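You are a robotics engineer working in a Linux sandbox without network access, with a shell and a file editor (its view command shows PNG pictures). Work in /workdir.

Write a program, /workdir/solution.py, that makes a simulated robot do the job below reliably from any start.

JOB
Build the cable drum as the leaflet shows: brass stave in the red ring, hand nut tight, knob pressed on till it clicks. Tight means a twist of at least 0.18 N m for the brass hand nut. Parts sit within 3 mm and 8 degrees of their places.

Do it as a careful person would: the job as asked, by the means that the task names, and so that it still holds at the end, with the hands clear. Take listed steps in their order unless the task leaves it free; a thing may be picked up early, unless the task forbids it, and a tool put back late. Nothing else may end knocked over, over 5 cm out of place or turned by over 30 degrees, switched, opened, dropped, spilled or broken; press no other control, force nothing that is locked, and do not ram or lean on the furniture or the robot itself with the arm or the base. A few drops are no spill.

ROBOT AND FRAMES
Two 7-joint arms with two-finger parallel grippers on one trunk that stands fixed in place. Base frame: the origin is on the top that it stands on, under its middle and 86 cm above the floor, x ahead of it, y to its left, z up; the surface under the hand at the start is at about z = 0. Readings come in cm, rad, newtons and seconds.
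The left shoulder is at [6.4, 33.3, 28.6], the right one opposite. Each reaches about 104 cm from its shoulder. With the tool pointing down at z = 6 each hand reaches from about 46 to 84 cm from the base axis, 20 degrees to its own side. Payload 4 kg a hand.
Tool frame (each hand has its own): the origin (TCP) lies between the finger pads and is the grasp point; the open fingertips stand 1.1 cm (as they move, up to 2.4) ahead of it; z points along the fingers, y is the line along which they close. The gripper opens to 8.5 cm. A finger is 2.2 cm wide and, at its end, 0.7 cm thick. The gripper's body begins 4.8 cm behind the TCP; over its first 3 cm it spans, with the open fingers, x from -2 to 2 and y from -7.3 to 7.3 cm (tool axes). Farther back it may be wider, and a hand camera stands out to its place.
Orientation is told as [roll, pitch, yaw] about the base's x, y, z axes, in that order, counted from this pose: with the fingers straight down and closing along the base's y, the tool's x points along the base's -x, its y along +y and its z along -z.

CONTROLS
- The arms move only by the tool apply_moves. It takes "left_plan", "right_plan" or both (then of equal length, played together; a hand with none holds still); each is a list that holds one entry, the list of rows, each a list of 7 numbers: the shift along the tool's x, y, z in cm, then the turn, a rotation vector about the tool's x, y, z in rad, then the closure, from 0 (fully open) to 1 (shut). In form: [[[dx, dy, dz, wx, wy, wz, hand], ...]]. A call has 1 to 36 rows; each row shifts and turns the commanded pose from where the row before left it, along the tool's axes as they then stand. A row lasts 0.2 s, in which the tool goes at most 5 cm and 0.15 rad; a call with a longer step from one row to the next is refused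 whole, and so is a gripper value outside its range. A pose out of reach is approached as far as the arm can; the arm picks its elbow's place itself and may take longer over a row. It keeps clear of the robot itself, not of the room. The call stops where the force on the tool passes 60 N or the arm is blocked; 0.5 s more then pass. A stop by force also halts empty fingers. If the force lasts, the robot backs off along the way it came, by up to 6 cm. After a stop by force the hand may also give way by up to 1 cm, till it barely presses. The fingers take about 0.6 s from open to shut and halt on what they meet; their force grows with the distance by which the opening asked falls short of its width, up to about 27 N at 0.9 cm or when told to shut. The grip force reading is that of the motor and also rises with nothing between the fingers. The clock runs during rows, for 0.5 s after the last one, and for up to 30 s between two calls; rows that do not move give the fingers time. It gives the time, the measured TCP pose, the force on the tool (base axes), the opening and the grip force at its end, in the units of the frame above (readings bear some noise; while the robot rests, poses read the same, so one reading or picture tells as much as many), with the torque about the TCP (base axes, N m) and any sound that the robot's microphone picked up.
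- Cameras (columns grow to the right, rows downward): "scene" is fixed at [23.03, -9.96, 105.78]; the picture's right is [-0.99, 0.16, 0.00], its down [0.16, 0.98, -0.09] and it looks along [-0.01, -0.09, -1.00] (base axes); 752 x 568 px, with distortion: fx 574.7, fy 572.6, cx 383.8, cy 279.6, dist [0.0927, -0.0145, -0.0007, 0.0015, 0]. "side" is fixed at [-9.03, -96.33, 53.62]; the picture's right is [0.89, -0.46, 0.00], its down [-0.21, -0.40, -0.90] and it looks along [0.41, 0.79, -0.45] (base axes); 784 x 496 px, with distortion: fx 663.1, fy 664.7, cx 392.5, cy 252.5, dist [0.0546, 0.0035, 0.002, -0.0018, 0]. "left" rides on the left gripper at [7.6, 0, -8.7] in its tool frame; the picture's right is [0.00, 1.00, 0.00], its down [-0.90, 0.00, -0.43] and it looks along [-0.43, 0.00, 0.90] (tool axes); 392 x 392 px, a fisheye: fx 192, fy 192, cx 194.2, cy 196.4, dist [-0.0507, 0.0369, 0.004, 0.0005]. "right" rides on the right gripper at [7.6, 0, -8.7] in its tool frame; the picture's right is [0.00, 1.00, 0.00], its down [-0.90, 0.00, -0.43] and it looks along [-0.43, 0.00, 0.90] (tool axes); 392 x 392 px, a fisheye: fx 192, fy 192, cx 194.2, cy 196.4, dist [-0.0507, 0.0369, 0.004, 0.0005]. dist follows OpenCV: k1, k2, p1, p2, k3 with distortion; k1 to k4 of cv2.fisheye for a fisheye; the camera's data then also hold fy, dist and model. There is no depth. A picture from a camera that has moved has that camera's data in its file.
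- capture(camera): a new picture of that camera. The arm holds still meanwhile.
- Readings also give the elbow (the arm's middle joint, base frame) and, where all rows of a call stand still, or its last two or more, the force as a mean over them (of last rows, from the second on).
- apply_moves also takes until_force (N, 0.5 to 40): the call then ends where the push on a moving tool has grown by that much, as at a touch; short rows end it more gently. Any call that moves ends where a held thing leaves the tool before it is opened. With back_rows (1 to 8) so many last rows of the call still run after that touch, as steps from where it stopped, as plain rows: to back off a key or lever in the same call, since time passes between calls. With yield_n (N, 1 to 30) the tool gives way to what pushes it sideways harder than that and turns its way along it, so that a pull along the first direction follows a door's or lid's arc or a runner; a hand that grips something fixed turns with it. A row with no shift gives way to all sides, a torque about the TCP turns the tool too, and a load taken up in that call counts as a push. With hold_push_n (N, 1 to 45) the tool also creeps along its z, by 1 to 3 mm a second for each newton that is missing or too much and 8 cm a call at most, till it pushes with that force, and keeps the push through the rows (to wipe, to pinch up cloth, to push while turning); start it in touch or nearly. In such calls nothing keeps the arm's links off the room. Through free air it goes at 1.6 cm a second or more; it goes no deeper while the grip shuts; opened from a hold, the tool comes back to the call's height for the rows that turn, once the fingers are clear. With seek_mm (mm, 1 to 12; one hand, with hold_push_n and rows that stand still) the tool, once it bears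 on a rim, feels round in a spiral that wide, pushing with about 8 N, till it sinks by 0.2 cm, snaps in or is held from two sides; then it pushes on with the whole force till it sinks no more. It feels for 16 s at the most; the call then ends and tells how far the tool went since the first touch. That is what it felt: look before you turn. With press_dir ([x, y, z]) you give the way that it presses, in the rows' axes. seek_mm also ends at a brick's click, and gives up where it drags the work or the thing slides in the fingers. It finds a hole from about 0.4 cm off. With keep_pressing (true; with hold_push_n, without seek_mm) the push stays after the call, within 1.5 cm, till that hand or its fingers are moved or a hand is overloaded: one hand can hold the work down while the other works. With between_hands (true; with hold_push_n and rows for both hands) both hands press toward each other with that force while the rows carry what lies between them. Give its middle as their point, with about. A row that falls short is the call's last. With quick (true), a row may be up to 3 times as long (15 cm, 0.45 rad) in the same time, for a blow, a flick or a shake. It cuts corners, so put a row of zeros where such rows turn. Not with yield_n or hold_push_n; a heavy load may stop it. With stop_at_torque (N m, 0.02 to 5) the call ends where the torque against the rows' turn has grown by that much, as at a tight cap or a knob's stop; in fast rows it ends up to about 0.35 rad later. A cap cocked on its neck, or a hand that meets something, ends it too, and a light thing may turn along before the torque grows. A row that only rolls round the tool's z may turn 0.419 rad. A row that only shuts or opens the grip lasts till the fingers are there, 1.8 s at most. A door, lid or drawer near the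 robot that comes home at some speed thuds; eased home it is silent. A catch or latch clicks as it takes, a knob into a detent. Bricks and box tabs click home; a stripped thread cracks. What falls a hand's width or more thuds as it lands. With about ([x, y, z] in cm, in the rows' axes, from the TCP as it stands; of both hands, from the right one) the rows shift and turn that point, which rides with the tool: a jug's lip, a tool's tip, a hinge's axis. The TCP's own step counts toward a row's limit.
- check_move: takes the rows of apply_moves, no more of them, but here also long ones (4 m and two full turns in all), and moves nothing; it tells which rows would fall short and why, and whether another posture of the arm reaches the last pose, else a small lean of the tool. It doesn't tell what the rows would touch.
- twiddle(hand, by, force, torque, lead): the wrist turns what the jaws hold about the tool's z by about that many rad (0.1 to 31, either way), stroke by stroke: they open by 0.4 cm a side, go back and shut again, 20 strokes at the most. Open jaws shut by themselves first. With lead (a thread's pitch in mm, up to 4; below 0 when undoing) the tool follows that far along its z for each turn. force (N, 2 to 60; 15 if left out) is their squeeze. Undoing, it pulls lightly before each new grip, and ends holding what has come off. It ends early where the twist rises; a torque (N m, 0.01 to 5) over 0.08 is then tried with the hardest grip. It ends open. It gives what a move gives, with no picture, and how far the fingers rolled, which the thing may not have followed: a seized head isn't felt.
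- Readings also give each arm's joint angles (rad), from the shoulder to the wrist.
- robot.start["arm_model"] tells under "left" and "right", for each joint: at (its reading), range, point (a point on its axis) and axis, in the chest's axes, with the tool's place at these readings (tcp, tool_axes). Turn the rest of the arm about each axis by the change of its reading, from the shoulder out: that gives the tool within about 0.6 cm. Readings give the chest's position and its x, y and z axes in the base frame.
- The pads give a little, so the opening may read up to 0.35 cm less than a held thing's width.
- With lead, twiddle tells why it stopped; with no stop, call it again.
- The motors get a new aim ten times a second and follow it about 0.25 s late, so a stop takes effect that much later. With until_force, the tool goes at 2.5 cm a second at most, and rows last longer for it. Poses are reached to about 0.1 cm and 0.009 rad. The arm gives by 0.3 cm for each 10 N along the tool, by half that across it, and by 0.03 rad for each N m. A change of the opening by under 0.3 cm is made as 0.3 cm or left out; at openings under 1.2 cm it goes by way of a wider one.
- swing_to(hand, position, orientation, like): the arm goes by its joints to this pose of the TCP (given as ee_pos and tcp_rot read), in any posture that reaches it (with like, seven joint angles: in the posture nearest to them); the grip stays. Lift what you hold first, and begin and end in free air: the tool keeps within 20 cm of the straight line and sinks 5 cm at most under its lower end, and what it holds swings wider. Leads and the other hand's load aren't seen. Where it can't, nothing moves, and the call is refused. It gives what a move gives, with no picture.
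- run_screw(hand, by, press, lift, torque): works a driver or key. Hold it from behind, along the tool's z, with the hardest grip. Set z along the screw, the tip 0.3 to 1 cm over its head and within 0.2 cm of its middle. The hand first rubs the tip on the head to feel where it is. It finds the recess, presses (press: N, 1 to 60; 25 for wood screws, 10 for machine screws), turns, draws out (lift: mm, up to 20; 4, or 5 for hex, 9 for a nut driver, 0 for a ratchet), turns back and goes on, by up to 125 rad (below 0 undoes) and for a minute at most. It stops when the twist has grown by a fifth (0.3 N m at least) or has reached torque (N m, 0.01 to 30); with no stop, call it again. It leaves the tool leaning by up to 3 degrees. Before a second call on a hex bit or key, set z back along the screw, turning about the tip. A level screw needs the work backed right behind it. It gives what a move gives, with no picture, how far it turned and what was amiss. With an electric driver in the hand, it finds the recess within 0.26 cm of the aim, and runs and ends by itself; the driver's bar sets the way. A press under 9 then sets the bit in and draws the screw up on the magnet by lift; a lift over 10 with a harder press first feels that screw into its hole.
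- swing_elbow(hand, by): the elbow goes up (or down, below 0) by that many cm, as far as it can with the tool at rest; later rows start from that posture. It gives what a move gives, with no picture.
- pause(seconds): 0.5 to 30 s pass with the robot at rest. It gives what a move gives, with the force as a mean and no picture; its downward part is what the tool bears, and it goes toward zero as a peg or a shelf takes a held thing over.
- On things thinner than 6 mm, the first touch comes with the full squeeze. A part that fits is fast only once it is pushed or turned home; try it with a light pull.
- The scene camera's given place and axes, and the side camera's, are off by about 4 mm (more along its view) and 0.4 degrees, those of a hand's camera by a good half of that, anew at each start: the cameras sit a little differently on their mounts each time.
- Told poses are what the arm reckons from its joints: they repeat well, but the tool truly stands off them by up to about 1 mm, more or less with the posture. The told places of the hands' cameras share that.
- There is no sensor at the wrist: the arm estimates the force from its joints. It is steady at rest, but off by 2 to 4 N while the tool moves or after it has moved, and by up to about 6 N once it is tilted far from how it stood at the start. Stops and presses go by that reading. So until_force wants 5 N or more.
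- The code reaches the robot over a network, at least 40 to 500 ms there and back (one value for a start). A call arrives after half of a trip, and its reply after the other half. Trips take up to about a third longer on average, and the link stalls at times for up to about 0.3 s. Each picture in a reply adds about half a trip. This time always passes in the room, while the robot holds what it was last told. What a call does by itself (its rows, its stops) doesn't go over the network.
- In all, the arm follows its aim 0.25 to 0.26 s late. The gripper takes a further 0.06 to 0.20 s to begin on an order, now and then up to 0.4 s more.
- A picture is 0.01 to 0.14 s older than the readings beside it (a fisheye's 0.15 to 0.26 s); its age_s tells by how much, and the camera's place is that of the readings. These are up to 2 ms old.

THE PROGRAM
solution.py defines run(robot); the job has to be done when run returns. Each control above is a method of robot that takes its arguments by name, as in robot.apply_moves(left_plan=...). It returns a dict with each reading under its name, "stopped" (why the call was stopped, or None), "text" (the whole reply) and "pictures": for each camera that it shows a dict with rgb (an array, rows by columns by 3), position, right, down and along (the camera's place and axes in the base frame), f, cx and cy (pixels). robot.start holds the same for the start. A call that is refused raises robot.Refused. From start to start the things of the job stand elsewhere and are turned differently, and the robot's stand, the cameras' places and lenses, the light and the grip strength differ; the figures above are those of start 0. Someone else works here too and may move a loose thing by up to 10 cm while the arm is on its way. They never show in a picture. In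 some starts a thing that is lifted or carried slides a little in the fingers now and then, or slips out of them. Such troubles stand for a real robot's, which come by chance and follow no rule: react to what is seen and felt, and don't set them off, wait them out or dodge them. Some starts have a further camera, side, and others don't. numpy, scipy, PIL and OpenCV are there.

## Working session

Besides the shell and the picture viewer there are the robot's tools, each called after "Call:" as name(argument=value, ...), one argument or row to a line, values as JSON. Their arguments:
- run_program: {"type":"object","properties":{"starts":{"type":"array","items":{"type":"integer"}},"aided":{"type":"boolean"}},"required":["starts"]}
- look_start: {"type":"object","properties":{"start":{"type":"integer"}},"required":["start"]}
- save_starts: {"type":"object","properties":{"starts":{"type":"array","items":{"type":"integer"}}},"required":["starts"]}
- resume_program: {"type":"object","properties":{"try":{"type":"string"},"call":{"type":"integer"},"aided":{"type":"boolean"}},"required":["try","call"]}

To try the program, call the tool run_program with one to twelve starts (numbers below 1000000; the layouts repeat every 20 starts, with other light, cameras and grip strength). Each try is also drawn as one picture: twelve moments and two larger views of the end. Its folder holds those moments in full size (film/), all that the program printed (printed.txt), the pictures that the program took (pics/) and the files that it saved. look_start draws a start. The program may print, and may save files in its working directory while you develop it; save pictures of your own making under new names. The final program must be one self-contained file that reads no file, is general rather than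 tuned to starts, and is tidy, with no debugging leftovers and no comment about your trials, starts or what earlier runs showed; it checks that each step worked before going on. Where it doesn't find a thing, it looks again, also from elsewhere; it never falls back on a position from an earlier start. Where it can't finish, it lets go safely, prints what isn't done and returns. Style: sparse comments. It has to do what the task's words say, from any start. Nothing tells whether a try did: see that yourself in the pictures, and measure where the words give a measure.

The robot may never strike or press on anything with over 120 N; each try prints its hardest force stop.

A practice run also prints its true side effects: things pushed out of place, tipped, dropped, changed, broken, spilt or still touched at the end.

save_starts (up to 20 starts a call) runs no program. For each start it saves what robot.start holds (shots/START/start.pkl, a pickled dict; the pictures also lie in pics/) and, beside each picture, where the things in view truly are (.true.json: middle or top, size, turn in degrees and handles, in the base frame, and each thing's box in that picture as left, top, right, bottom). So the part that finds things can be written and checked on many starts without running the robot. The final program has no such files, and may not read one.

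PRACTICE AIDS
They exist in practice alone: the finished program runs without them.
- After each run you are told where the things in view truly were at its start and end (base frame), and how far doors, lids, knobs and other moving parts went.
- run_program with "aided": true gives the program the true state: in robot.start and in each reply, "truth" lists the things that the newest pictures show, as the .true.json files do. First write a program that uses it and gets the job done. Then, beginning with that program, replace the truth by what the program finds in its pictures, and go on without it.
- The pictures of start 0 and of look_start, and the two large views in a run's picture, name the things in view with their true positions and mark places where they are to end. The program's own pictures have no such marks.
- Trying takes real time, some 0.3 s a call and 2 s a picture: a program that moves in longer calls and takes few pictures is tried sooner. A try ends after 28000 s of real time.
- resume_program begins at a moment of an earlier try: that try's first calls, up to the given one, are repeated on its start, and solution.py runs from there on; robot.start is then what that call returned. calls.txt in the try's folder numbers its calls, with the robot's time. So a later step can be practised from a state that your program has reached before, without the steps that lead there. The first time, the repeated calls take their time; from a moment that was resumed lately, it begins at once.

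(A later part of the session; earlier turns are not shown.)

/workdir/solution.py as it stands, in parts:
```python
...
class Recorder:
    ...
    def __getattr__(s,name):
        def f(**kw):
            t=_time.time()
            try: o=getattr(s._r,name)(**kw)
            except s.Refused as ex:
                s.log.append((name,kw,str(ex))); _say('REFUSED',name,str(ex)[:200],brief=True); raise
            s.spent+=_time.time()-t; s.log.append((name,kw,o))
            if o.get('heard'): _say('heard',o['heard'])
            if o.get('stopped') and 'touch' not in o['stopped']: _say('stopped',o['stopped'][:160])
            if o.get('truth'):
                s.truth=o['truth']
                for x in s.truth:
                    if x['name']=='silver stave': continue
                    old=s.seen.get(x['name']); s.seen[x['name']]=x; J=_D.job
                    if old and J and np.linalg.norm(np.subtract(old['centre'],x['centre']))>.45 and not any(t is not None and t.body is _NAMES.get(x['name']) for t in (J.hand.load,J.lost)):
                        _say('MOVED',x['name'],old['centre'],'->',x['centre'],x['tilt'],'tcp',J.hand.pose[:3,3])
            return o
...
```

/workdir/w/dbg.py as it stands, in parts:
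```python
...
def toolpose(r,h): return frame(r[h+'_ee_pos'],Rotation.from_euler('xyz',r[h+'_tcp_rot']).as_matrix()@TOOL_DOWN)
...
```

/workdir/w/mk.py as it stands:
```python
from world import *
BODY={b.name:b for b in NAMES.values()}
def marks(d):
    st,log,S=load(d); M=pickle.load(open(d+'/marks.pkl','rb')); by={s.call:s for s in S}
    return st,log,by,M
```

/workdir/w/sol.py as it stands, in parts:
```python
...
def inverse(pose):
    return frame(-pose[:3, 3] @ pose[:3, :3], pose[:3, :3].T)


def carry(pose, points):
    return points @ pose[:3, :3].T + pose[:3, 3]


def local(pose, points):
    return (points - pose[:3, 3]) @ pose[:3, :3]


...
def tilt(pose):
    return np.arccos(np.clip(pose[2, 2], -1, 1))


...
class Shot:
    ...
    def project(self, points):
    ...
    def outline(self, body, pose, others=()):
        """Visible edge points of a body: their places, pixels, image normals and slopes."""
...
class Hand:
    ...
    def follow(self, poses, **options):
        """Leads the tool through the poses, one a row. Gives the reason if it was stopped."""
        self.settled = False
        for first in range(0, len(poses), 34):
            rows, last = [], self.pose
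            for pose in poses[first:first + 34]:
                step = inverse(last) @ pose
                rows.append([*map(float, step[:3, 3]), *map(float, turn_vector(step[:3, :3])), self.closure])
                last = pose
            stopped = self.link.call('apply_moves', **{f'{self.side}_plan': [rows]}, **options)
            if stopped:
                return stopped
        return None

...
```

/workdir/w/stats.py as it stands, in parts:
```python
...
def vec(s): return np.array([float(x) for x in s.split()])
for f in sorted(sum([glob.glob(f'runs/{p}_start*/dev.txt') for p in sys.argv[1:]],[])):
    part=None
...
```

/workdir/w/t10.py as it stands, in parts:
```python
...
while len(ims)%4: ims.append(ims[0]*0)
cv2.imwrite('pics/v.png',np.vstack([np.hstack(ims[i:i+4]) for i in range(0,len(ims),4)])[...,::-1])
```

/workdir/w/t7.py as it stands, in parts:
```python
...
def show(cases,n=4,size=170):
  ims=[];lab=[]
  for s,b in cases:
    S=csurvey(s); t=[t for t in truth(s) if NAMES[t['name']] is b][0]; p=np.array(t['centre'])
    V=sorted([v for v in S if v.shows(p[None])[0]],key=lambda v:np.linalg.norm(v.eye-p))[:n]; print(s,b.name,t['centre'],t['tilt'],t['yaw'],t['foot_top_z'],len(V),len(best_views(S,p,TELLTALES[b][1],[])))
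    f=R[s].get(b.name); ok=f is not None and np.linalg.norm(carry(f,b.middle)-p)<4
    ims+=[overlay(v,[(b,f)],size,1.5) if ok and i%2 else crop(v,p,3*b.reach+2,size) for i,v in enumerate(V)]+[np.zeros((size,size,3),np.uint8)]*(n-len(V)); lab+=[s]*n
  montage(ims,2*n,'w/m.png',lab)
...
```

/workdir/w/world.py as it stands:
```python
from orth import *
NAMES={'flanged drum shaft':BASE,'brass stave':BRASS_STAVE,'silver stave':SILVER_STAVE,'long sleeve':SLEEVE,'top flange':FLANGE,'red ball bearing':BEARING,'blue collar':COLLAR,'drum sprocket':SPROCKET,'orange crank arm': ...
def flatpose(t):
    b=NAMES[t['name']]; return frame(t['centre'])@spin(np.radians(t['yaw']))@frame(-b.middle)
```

```bash
cd /workdir && sed -i "s/if o.get('stopped') and 'touch' not in o\['stopped'\]: _say('stopped',o\['stopped'\]\[:160\])/if o.get('stopped') and 'as much as was asked' not in o['stopped']: _say('stopped',o['stopped'][:100])/" w/dev.py; cat > w/show.sh <<'E'
#!/bin/bash
# show.sh run start from to
grep -v "as much as was asked" /workdir/runs/$1_start$2/dev.txt | awk -F'[][]' -v a=$3 -v b=$4 '$2>=a && $2<=b' | sed -E 's/  +/ /g; s/\[ /[/g; s/ \]/]/g; s/(^|[^0-9])0\./\1./g' | cut -c1-${5:-150}
E
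chmod +x w/show.sh; w/show.sh 010 1 135 176; echo; w/show.sh 010 9 66 100;  w/show.sh 010 9 125 162
```

```text
[135] part d [-. .09 -.] merit .40 sup .68 | err [-.04 .14 -.] tilt .0/0
[138] part d [-.04 -.01 -.] merit .38 sup .58 | err [-.08 .13 -.] tilt .0/0
[142] held gap 1.36
[145] load d [.07 .06 .] [. -.7 .] sup [.56 .58 .57 .58] loose dz -.11 | err [-.06 .07 .04] tilt .6/0
[145] drum d [-.02 -.04] .4 sup .55 | err [.01 .03 -.03] tilt .0/0 dyaw -.4
[148] load d [.37 .1 -.3] [-.3 2.9 .8] sup [.37 .48 .39 .48] SLID | err [-.43 .07 .31] tilt 2.7/1
[148] drum d [.03 .02] -.1 sup .54 | err [.04 .06 -.03] tilt .0/0 dyaw -.5
[150] down to [.07 .02 1.17] F [-1.1 -.4 -1.4] 
[153] load d [-.02 -.03 .] [-. -.2 -.] sup [.35 .39 .38 .4] loose dz -.06 | err [-.44 . .33] tilt .1/2
[153] drum d [-.02 -.] -.1 sup .53 | err [.02 .05 -.04] tilt .0/0 dyaw -.6
[155] down to [.03 .03 1.17] F [-1.3 -1.1 .6] 
[158] load d [-.03 -.01 .] [-. -.2 -.] sup [.36 .38 .38 .35] loose dz .17 | err [-.38 .07 .3] tilt .3/2
[158] drum d [-.02 -.01] -.0 sup .54 | err [-. .05 -.04] tilt .0/0 dyaw -.6
[160] down to [.06 . 1.16] F [-.6 -1. .5] 
[163] load d [.83 .04 -.69] [-.2 -1.8 -.5] sup [.33 .37 .38 .44] SLID | err [-1.14 -.22 .94] tilt 1.7/2
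[163] drum d [.03 .01] .1 sup .49 | err [.03 .06 -.04] tilt .0/0 dyaw -.5
[165] down to [.2 -.1 1.86] F [-.5 .2 .5] 
[168] load d [-2.01 -.01 .64] [.3 -21.1 1.3] sup [.27 .28 .35 .38] SLID | err [.7 .43 .31] tilt 21.1/1
[168] drum d [-. .] .2 sup .48 | err [.02 .07 -.04] tilt .0/0 dyaw -.4
[170] down to [-.04 .09 .69] F [-.7 .1 -.4] 
[173] load d [-.09 -.06 -.04] [-. -. -.] sup [.3 .38 .34 .39] loose dz -.57 | err [.92 .49 -.08] tilt .4/24
[173] drum d [.04 -.03] .0 sup .44 | err [.07 .04 -.04] tilt .0/0 dyaw -.3
[175] down to [-.03 -.11 .63] F [.3 -.7 -1.6] 
[175] TROUBLE the silver stave does not go on (merit .38 gap 1.36)
[176] TROUBLE there is no place to lay the silver stave down (merit .38 gap 1.36)

[66] held gap 1.39
[69] load d [-.03 .1 -.01] [. .1 -.] sup [.6 .58 .7 .68] loose dz -.12 | err [-.04 .03 -.02] tilt .4/1
[69] drum d [.06 -.01] .4 sup .74 | err [-. -.07 -.05] tilt .0/0 dyaw -.1
[72] load d [-1.36 -.02 .29] [. -21.8 -.3] sup [.58 .57 .73 .75] SLID | err [.69 .98 -.57] tilt 21.9/1
[72] drum d [-.03 .04] .0 sup .76 | err [-.03 -.03 -.05] tilt .0/0 dyaw -.1
[74] down to [.03 .01 -.32] F [-1.1 2.1 2.1] 
[78] drum d [.01 -.] -.3 sup .63 | err [-.02 -.04 -.05] tilt .0/0 dyaw -.4
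[84] drum d [.01 -.01] .2 sup .72 | err [-.01 -.05 -.06] tilt .0/0 dyaw -.2
[84] seated False dz .83 sup .19 | err [-11.01 2.65 3.83] tilt .0/90
[90] FOUND silver stave [40.13 34.47 .7] from [29.06 37.2 3.37] | err [.03 -.03 -.] tilt 90.0/90
[90] TAKE silver stave [40.13 34.47 .7] tilt 90 cost 5.6 lean 75 w 1.4/3.2 left t 186.2
[94] part d [.18 -.03 .] merit .24 sup .41 | err [.21 -.05 -.] tilt 90.0/90
[97] part d [-.21 .04 .] merit .30 sup .38 | err [. -.02 -.] tilt 90.0/90
[125] held gap 1.39
[128] load d [-.14 .07 -.12] [-.2 -6.9 .4] sup [.51 .59 .77 .76] SLID | err [. .24 .06] tilt 7.0/0
[128] drum d [-.01 -.12] 1.5 sup .66 | err [.02 -.07 -.06] tilt .0/0 dyaw -.0
[131] load d [-. -.01 -.] [-. . .] sup [.63 .64 .65 .64] loose dz .05 | err [.02 .27 -.05] tilt .3/7
[131] drum d [-.03 .02] -.1 sup .71 | err [-.01 -.05 -.06] tilt .0/0 dyaw -.1
[134] load d [-.01 .01 -.01] [. -. .] sup [.63 .67 .62 .67] loose dz -.29 | err [-.06 .25 .03] tilt .3/7
[134] drum d [-.02 .04] .2 sup .61 | err [-.03 -.01 -.06] tilt .0/0 dyaw .0
[136] down to [-. -.01 .89] F [-1. 3.3 -.4] 
[139] load d [-.01 .01 -.] [. -.1 .] sup [.69 .69 .68 .68] loose dz .01 | err [-.03 .25 .02] tilt .1/7
[139] drum d [.02 -.03] -.0 sup .63 | err [-.01 -.04 -.05] tilt .0/0 dyaw -.0
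[141] down to [-.01 .08 .91] F [-.4 3.4 .8] 
[144] load d [-. -. -.] [. -. .] sup [.68 .69 .59 .69] loose dz .05 | err [-.05 .24 .01] tilt .1/7
[144] drum d [-.02 .] .0 sup .60 | err [-.03 -.04 -.05] tilt .0/0 dyaw .0
[146] down to [.15 -.07 .87] F [-.2 3.3 .1] 
[149] load d [.01 -.01 .01] [-. -.1 .] sup [.68 .7 .68 .69] loose dz .00 | err [-.06 .24 -.07] tilt .1/6
[149] drum d [-.02 .02] .1 sup .64 | err [-.05 -.03 -.05] tilt .0/0 dyaw .1
[151] down to [-.2 .03 .86] F [-1.1 2.5 -.1] 
[154] load d [-. -.01 -.] [. -.1 .] sup [.7 .71 .71 .71] loose dz -.09 | err [.01 .24 -.06] tilt .1/6
[154] drum d [-. -.03] -.1 sup .63 | err [-.06 -.05 -.05] tilt .0/0 dyaw -.0
[156] down to [.06 .11 .86] F [.7 3.3 .1] 
[159] load d [. .01 .] [. -.1 .] sup [.67 .7 .67 .7] loose dz -.01 | err [-.01 .28 .01] tilt .2/7
[159] drum d [.01 .03] .0 sup .61 | err [-.05 -.02 -.05] tilt .0/0 dyaw .0
[161] down to [.07 -.18 .87] F [.1 2.6 .3] 
[161] TROUBLE the silver stave does not go on (merit .28 gap 1.39)
[162] TROUBLE there is no place to lay the silver stave down (merit .28 gap 1.39)
```

```bash
cd /workdir && cat > w/slides.py <<'E'
from mk import *
for d in sorted(sum([glob.glob(f'runs/{p}_start*') for p in sys.argv[1:]],[])):
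    st,log,by,M=marks(d); out=[]; pick=None
    # readings at close: first apply_moves with closure 1 after a 'part' mark
    for tag,i,mount,things,n in M:
        if tag=='part':
            body=BODY[things[0][0]]; T=[t for t in log[i][2]['truth'] if NAMES.get(t['name']) is body]
            if not T: pick=None; continue
            t=min(T,key=lambda t:np.linalg.norm(carry(things[0][1],body.middle)-t['centre']))
            j=[j for j in range(i,min(i+6,len(log))) if log[j][0]=='apply_moves' and not isinstance(log[j][2],str) and list(log[j][1].values())[0][0][-1][6]==1]
            if j: h=by[i].cam; tool=toolpose(log[j[0]][2],h); pick=(local(tool,np.array(t['centre'])),inverse(tool)@things[0][1]); last=np.zeros(3); lt=0
        if tag=='load' and pick:
            tool=by[i].carrier; T=[t for t in log[i][2]['truth'] if NAMES.get(t['name']) is body]
            if not T: continue
            t=min(T,key=lambda t:np.linalg.norm(carry(tool,pick[0])-t['centre'])); dd=local(tool,np.array(t['centre']))-pick[0]
            e=np.degrees(tilt(tool@pick[1])); e=min(e,180-e); dt=min(t['tilt'],180-t['tilt'])-e
            if np.linalg.norm((dd-last)[[0,2]])>.22 or abs(dt-lt)>3: out.append(f"{i}{body.name[:3]} d{dd.round(1)} t{e:.0f}>{t['tilt']} L{np.degrees(np.arctan2(pick[1][0,2],-pick[1][2,2])):.0f}".replace('  ',' ').replace('0.','.')); last=dd; lt=dt
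    print(d[5:],'; '.join(out))
E
python3 w/slides.py 010
```

```text
010_start0 
010_start1 
010_start10 
010_start11 126sle d[-.2 -. -. ] t12>173 L30
010_start2 
010_start3 429cra d[ . -. -.] t0>15 L30; 432cra d[ .1 -. -. ] t13>2 L30
010_start4 
010_start5 300spr d[ .1 -.  .2] t2>2 L15; 425spr d[ .2 -. -. ] t0>8 L-0; 430spr d[ .2 -. -. ] t8>0 L-0
010_start6 
010_start7 297spr d[.2 . .1] t0>2 L30
010_start8 99sil d[ . -.1 -. ] t2>6 L-15; 396han d[-. . -.] t6>1 L-0
010_start9 
```

```bash
cd /workdir && w/show.sh 010 8 88 106; echo; w/show.sh 010 8 386 410; echo; w/show.sh 010 5 285 335
```

```text
[89] held gap 1.4
[92] load d [-.1 .03 .03] [-. -.3 -.] sup [.46 .48 .49 .5] loose dz -.11 | err [-.03 -.05 -.02] tilt .4/0
[92] drum d [.01 .05] .4 sup .73 | err [.06 -. -.06] tilt .0/0 dyaw -.2
[95] load d [.31 .02 -.62] [.3 -2.3 .4] sup [.51 .61 .65 .55] SLID | err [.22 .39 .49] tilt 2.4/1
[95] drum d [. -.04] -.2 sup .78 | err [.06 -.04 -.06] tilt .0/0 dyaw -.4
[97] down to [.16 -.07 .54] F [1.5 2.9 .5] 
[100] load d [.14 -.04 -.03] [-. .1 .] sup [.6 .66 .67 .65] loose dz -.29 | err [.29 .37 .5] tilt .5/6
[100] drum d [-.01 -.01] -.1 sup .74 | err [.05 -.05 -.06] tilt .0/0 dyaw -.5
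[102] down to [.08 .02 .54] F [1.2 1.9 .6] 
[105] load d [-.24 .02 .35] [-.1 5.5 -1.7] sup [.53 .6 .66 .55] SLID | err [.12 .11 .15] tilt 5.4/7
[105] drum d [-.01 -.01] .1 sup .76 | err [.04 -.06 -.06] tilt .0/0 dyaw -.4

[386] held gap 3.15
[389] load d [-.02 .04 -.] [-. .1 .] sup [.54 .61 .59 .56] loose dz .18 | err [.03 -.01 .04] tilt .2/3
[389] drum d [.03 .02] -.5 sup .50 | err [.04 -.04 -.07] tilt .0/0 dyaw -.8
[392] load d [.12 .01 -.08] [. 5.6 -.3] sup [.52 .65 .64 .64] SLID | err [-.08 -.01 .02] tilt 5.6/3
[392] drum d [-. .01] -.7 sup .46 | err [.04 -.02 -.07] tilt .0/0 dyaw -1.5
[394] down to [-.07 -.02 1.34] F [-.1 -.2 -.2] 
[397] load d [-.04 .01 .] [-. .1 .] sup [.7 .73 .73 .73] loose dz .13 | err [-.06 -.01 .04] tilt .1/1
[397] drum d [-.01 -.01] -.1 sup .48 | err [.03 -.03 -.07] tilt .0/0 dyaw -1.6
[399] down to [-.01 .08 .8] F [-.3 . 1.2] 
[403] drum d [.03 -.06] 1.9 sup .50 | err [.06 -.09 -.07] tilt .0/0 dyaw .4
[403] seated True dz .73 sup .45 | err [.06 -.08 .03] tilt .0/0
[407] drum d [. .05] -.0 sup .51 | err [.07 -.04 -.07] tilt .0/0 dyaw .3
[410] roll None q7 1.85 z 16.83 F [-.5 -.2 9.7] T [.17 .28 .25] gap 3.15

[287] part d [-.03 -.03 .] merit .43 sup .64 | err [-.09 -.04 -.05] tilt .0/0 dyaw -.4
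[290] part d [.04 .03 .] merit .36 sup .55 | err [-.05 -.01 -.05] tilt .0/0 dyaw -.4
[294] held gap 2.88
[298] load d [-.14 .04 .36] [-.2 1.8 .7] sup [.26 .37 .36 .34] SLID | err [.1 .06 -.32] tilt 1.9/1 dyaw -16.7
[298] drum d [. -.] -.3 sup .46 | err [.03 -. -.08] tilt .0/0 dyaw -2.4
[301] load d [-. . .] [-. -. .1] sup [.36 .37 .34 .33] loose dz -.07 | err [.16 .1 -.3] tilt .1/2 dyaw -16.6
[301] drum d [.01 .03] -.1 sup .49 | err [.04 .02 -.08] tilt .0/0 dyaw -2.5
[303] down to [.1 .02 1.75] F [1.5 -1.2 1.2] 
[306] load d [-. -.02 -.] [-.2 -. .9] sup [.39 .4 .38 .41] loose dz -.03 | err [.11 .03 -.39] tilt .2/2 dyaw -17.1
[306] drum d [-. .05] .6 sup .49 | err [.03 .08 -.08] tilt .0/0 dyaw -1.9
[308] down to [-.03 . 1.87] F [1.8 -.2 1.1] 
[311] load d [. .01 .] [.4 -. -1.9] sup [.35 .36 .35 .32] loose dz -.04 | err [.16 .05 -.41] tilt .2/2 dyaw -15.1
[311] drum d [.03 -.01] .6 sup .52 | err [.07 .06 -.08] tilt .0/0 dyaw -1.3
[313] down to [.05 -.04 1.74] F [.2 .1 1.4] 
[316] load d [-. -.01 .] [-.6 . 2.6] sup [.37 .35 .21 .36] loose dz -.06 | err [.16 . -.35] tilt .4/2 dyaw -18.6
[316] drum d [.01 -.02] -.6 sup .52 | err [.07 .04 -.08] tilt .0/0 dyaw -1.9
[318] down to [.05 -.01 1.71] F [1. . .9] 
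[321] load d [-.01 . -.] [. -.1 -.2] sup [.38 .39 .44 .41] loose dz -.03 | err [.09 .11 -.39] tilt .2/2 dyaw -18.0
[321] drum d [-.04 .03] .1 sup .49 | err [.03 .07 -.08] tilt .0/0 dyaw -1.8
[323] down to [.09 -.05 1.72] F [1.5 .2 1.4] 
[326] load d [-. -.01 -.] [.1 -.1 -.3] sup [.42 .42 .49 .47] loose dz -.04 | err [.1 .06 -.32] tilt .3/2 dyaw -17.1
[326] drum d [-. -.04] .3 sup .47 | err [.03 .03 -.08] tilt .0/0 dyaw -1.6
[328] down to [-.02 -.01 1.85] F [.5 1.1 .1] 
[331] load d [-. . -.] [. -.1 -.1] sup [.4 .39 .36 .37] loose dz .01 | err [.1 .07 -.38] tilt .2/2 dyaw -17.2
[331] drum d [.01 .03] -.4 sup .52 | err [.04 .07 -.08] tilt .0/0 dyaw -1.9
[333] down to [.09 -.01 1.72] F [1.1 .1 .1] 
[333] TROUBLE the sprocket does not go on (merit .36 gap 2.56)
```

```bash
cd /workdir && cat > w/vl.py <<'E'
from mk import *
# vl.py "[(run,start,call),...]" : raw | before(red) & after(green)
ims=[]; cache={}
for r,s,c in eval(sys.argv[1]):
    d=f'runs/{r:03d}_start{s}'
    if d not in cache: cache={d:marks(d)}
    st,log,by,M=cache[d]
    m=[m for m in M if m[1]==c-1 and m[0] in('load','part','seated','found')][0]; sh=by[m[1]]; sh.mount.pose=m[2]; body=BODY[m[3][0][0]]
    P=[p for n,p in m[3][:2]]; size=300
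    uv=sh.project(carry(P[-1],body.hull)); cc=(uv.min(0)+uv.max(0))/2; half=max((uv.max(0)-uv.min(0)).max()*.75,30); k=size/2/half
    A=np.array([[k,0,size/2-k*cc[0]],[0,k,size/2-k*cc[1]]]); im=np.ascontiguousarray((255*(cv2.warpAffine(sh.rgb,A,(size,size),flags=cv2.INTER_CUBIC)/255)**.8).astype(np.uint8)); raw=im.copy()
    for p,col in zip(P[::-1],((255,0,0),(0,255,0))[-len(P):]):
        for u in sh.outline(body,p)[1]@A[:,:2].T+A[:,2]: cv2.circle(im,(int(u[0]*16),int(u[1]*16)),14,col,-1,cv2.LINE_AA,4)
    cv2.putText(raw,f'{s}:{c}',(3,14),0,.5,(255,255,0),1); ims+=[raw,im]
while len(ims)%4: ims.append(ims[0]*0)
cv2.imwrite('pics/v.png',np.vstack([np.hstack(ims[i:i+4]) for i in range(0,len(ims),4)])[...,::-1])
E
python3 w/vl.py "[(10,9,72),(10,9,128),(10,1,148),(10,8,95),(10,5,298),(10,8,392)]"
```

```text
(no output)
```

View /workdir/pics/v.png

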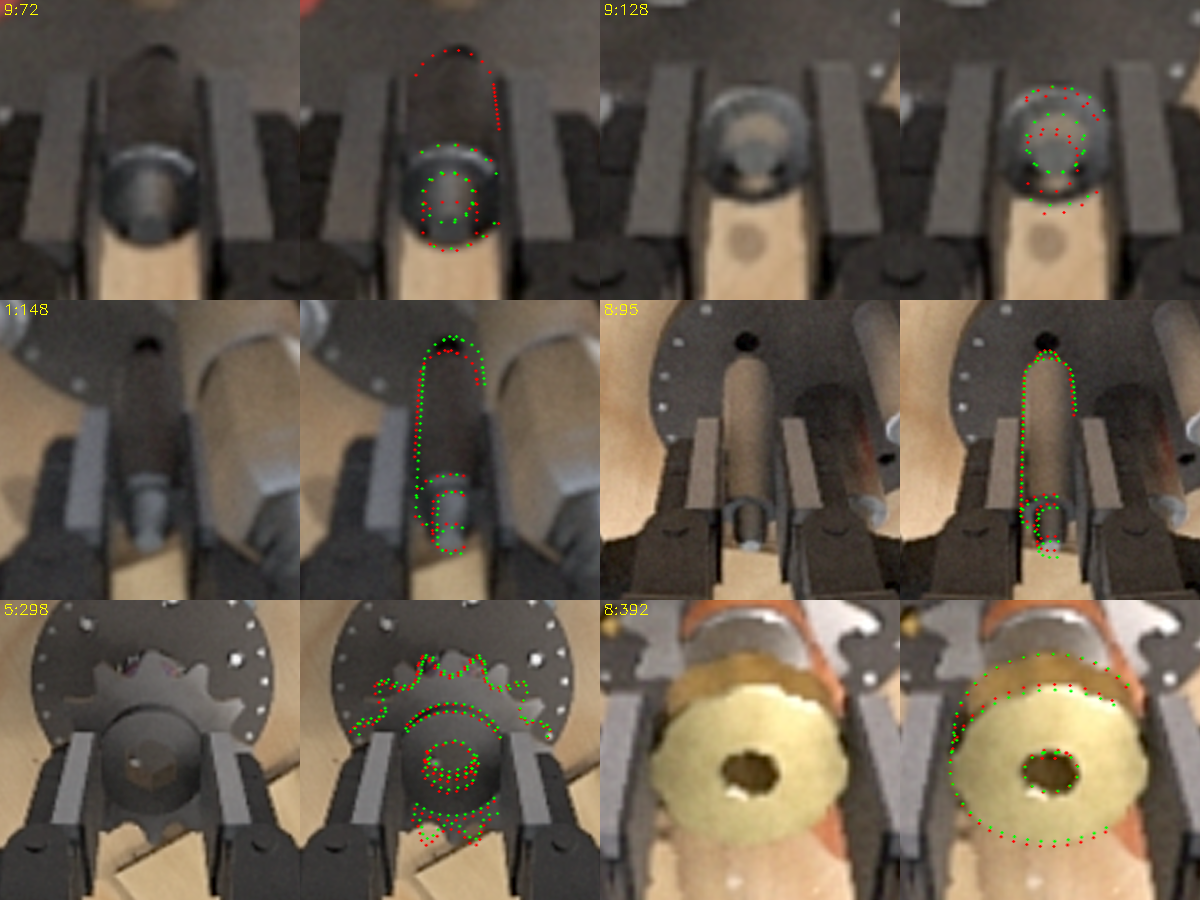

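```bash
cd /workdir && w/show.sh 010 7 345 354; w/show.sh 010 7 470 531 | grep -v drum; echo;  w/show.sh 010 4 395 466 | grep -v drum;  echo; w/show.sh 010 8 440 499 | grep -v drum
```

```text
[347] part d [.01 -. -.01] merit .46 sup .56 | err [.06 .04 .01] tilt 8.6/7 dyaw -.7
[350] part d [-.04 .05 -.02] merit .38 sup .60 | err [.03 .09 -.01] tilt 7.1/7 dyaw -.7
[354] stopped stopped in row 7 (right hand): the held thing left the tool; the commanded pose is now the measured one
[354] TROUBLE the hand was stopped on its way up: stopped in row 7 (right hand): the held thing left the tool; the commanded pose is now the measured 
[470] roll None q7 -2.10 z 16.43 F [.8 -3.5 11.5] T [.08 .01 .15] gap 3.17
[475] roll None q7 -2.10 z 16.36 F [.6 -3. 11.1] T [.02 .02 .34] gap 3.2
[480] roll None q7 -2.06 z 16.23 F [-.5 -4.7 11.4] T [-.06 .12 .11] gap 3.2
[485] roll None q7 -2.08 z 16.16 F [.2 -3. 13.3] T [.17 .06 .2] gap 3.2
[490] roll None q7 -2.05 z 15.97 F [-.1 -2.1 10.3] T [-.01 -.01 .11] gap 3.14
[495] stopped stopped in row 8 (right hand): the torque grew by the amount asked; the commanded pose is now the measured one
[495] roll stopped in row 8 (right hand): the torque grew by the amount q7 -.70 z 16.05 F [.2 -.5 .5] T [.04 .17 -.22] gap 3.07
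[499] TAKE knob [26.48 -25.6 1.55] tilt 104 cost 4.7 lean 60 w 3.0/4.8 right t 848.0
[504] part d [.05 -.06 -.] merit .34 sup .66 | err [.03 .04 .05] tilt 104.0/104
[507] part d [.01 -.01 -.] merit .26 sup .61 | err [.04 .02 .05] tilt 104.0/104
[511] held gap 2.94
[515] load d [.01 -.06 .02] [-. -.1 .] sup [.63 .67 .71 .7] loose dz -.38 | err [-.06 .1 -.05] tilt .2/1
[518] load d [-.4 .11 .7] [. -.1 .] sup [.61 .7 .76 .76] SLID | err [.22 -.28 -.71] tilt .3/0
[520] down to [-.02 -.01 1.3] F [2.7 -.3 2.3] 
[521] heard thud
[530] seated False dz .08 sup .14 | err [1.53 -7.79 13.47] tilt .0/88

[395] down to [-.05 .01 1.46] F [.3 -1.9 1.2] 
[398] load d [-.01 . .] [. .4 -.] sup [.68 .69 .69 .67] loose dz .02 | err [.17 -.04 .18] tilt .3/1
[400] down to [.09 .02 1.44] F [1.4 -.3 .3] 
[403] load d [-.02 . .01] [-. .5 -.] sup [.63 .68 .67 .68] loose dz .07 | err [.18 -.07 .15] tilt .2/1
[405] down to [-.09 .06 1.42] F [2.5 -1.5 -.1] 
[408] load d [-.01 -. .] [. .4 -.] sup [.65 .69 .69 .69] loose dz .10 | err [.15 -.04 .16] tilt .4/1
[410] down to [-.05 .14 .89] F [1.4 -1.2 1.] 
[414] seated True dz .74 sup .68 | err [.02 .02 .04] tilt .1/0
[421] roll None q7 1.66 z 16.79 F [-1.7 -2. 13.9] T [-.19 .31 .07] gap 3.12
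[426] roll None q7 2.08 z 16.64 F [-.2 -3.1 11.1] T [.13 .21 -.03] gap 3.12
[431] stopped stopped in row 8 (left hand): the torque grew by the amount asked; the commanded pose is now the measured one
[431] roll stopped in row 8 (left hand): the torque grew by the amount q7 .84 z 16.66 F [.4 -.9 -.5] T [.05 .04 -.09] gap 3.12
[435] TAKE knob [40.09 16.05 1.57] tilt 104 cost 4.6 lean 60 w 3.0/4.8 left t 759.8
[440] part d [-. -.03 -.] merit .37 sup .67 | err [-.01 .02 .07] tilt 104.0/104
[443] part d [.08 .08 -.] merit .37 sup .72 | err [.07 .09 .07] tilt 104.0/104
[447] held gap 2.96
[451] load d [-.07 .03 .24] [-. .9 .] sup [.77 .93 .92 .93] SLID | err [-.1 -.1 -.29] tilt .7/2
[454] load d [. . .] [-. -. .] sup [.93 .93 .93 .93] loose dz -.01 | err [-.05 -.06 -.3] tilt .2/2
[456] down to [.13 .07 .56] F [-.8 -1.4 4.8] 
[466] seated False dz -.27 sup .20 | err [-.62 -1.72 .62] tilt .0/87

[440] roll None q7 2.11 z 16.36 F [-3.7 2.8 11.4] T [-.02 .08 .1] gap 3.12
[445] roll None q7 2.11 z 16.25 F [-1. -1. 11.7] T [.09 .3 .26] gap 3.12
[450] roll None q7 2.10 z 16.14 F [-.3 1.1 10.5] T [.06 .16 .14] gap 3.12
[455] roll None q7 2.10 z 16.14 F [-1.2 .6 10.7] T [.16 .18 .23] gap 3.12
[460] stopped stopped in row 6 (left hand): the torque grew by the amount asked; the commanded pose is now the measured one
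[460] roll stopped in row 6 (left hand): the torque grew by the amount q7 .56 z 16.13 F [-1. .7 1.3] T [-.15 -.05 -.04] gap 3.08
[464] TAKE knob [30.23 6.7 2.79] tilt 0 cost 1.3 lean 0 w 3.0/4.8 left t 888.8
[469] part d [-.06 .06 -.] merit .37 sup .55 | err [-.03 .05 -.01] tilt .0/0
[472] part d [.04 -.12 -.] merit .36 sup .57 | err [.01 -.07 -.01] tilt .0/0
[476] held gap 2.95
[479] load d [-.08 .02 -.] [. .2 .] sup [.8 .83 .81 .81] loose dz .02 | err [.01 .02 -.04] tilt .1/0
[482] load d [. -. -.] [. .2 -.] sup [.8 .81 .81 .75] loose dz -.16 | err [-.03 -.04 -.06] tilt .6/0
[484] down to [.02 -.05 .13] F [. -.4 2.9] 
[488] seated True dz -.05 sup .68 | err [-.03 -. -.16] tilt .0/0
[496] heard snap
```

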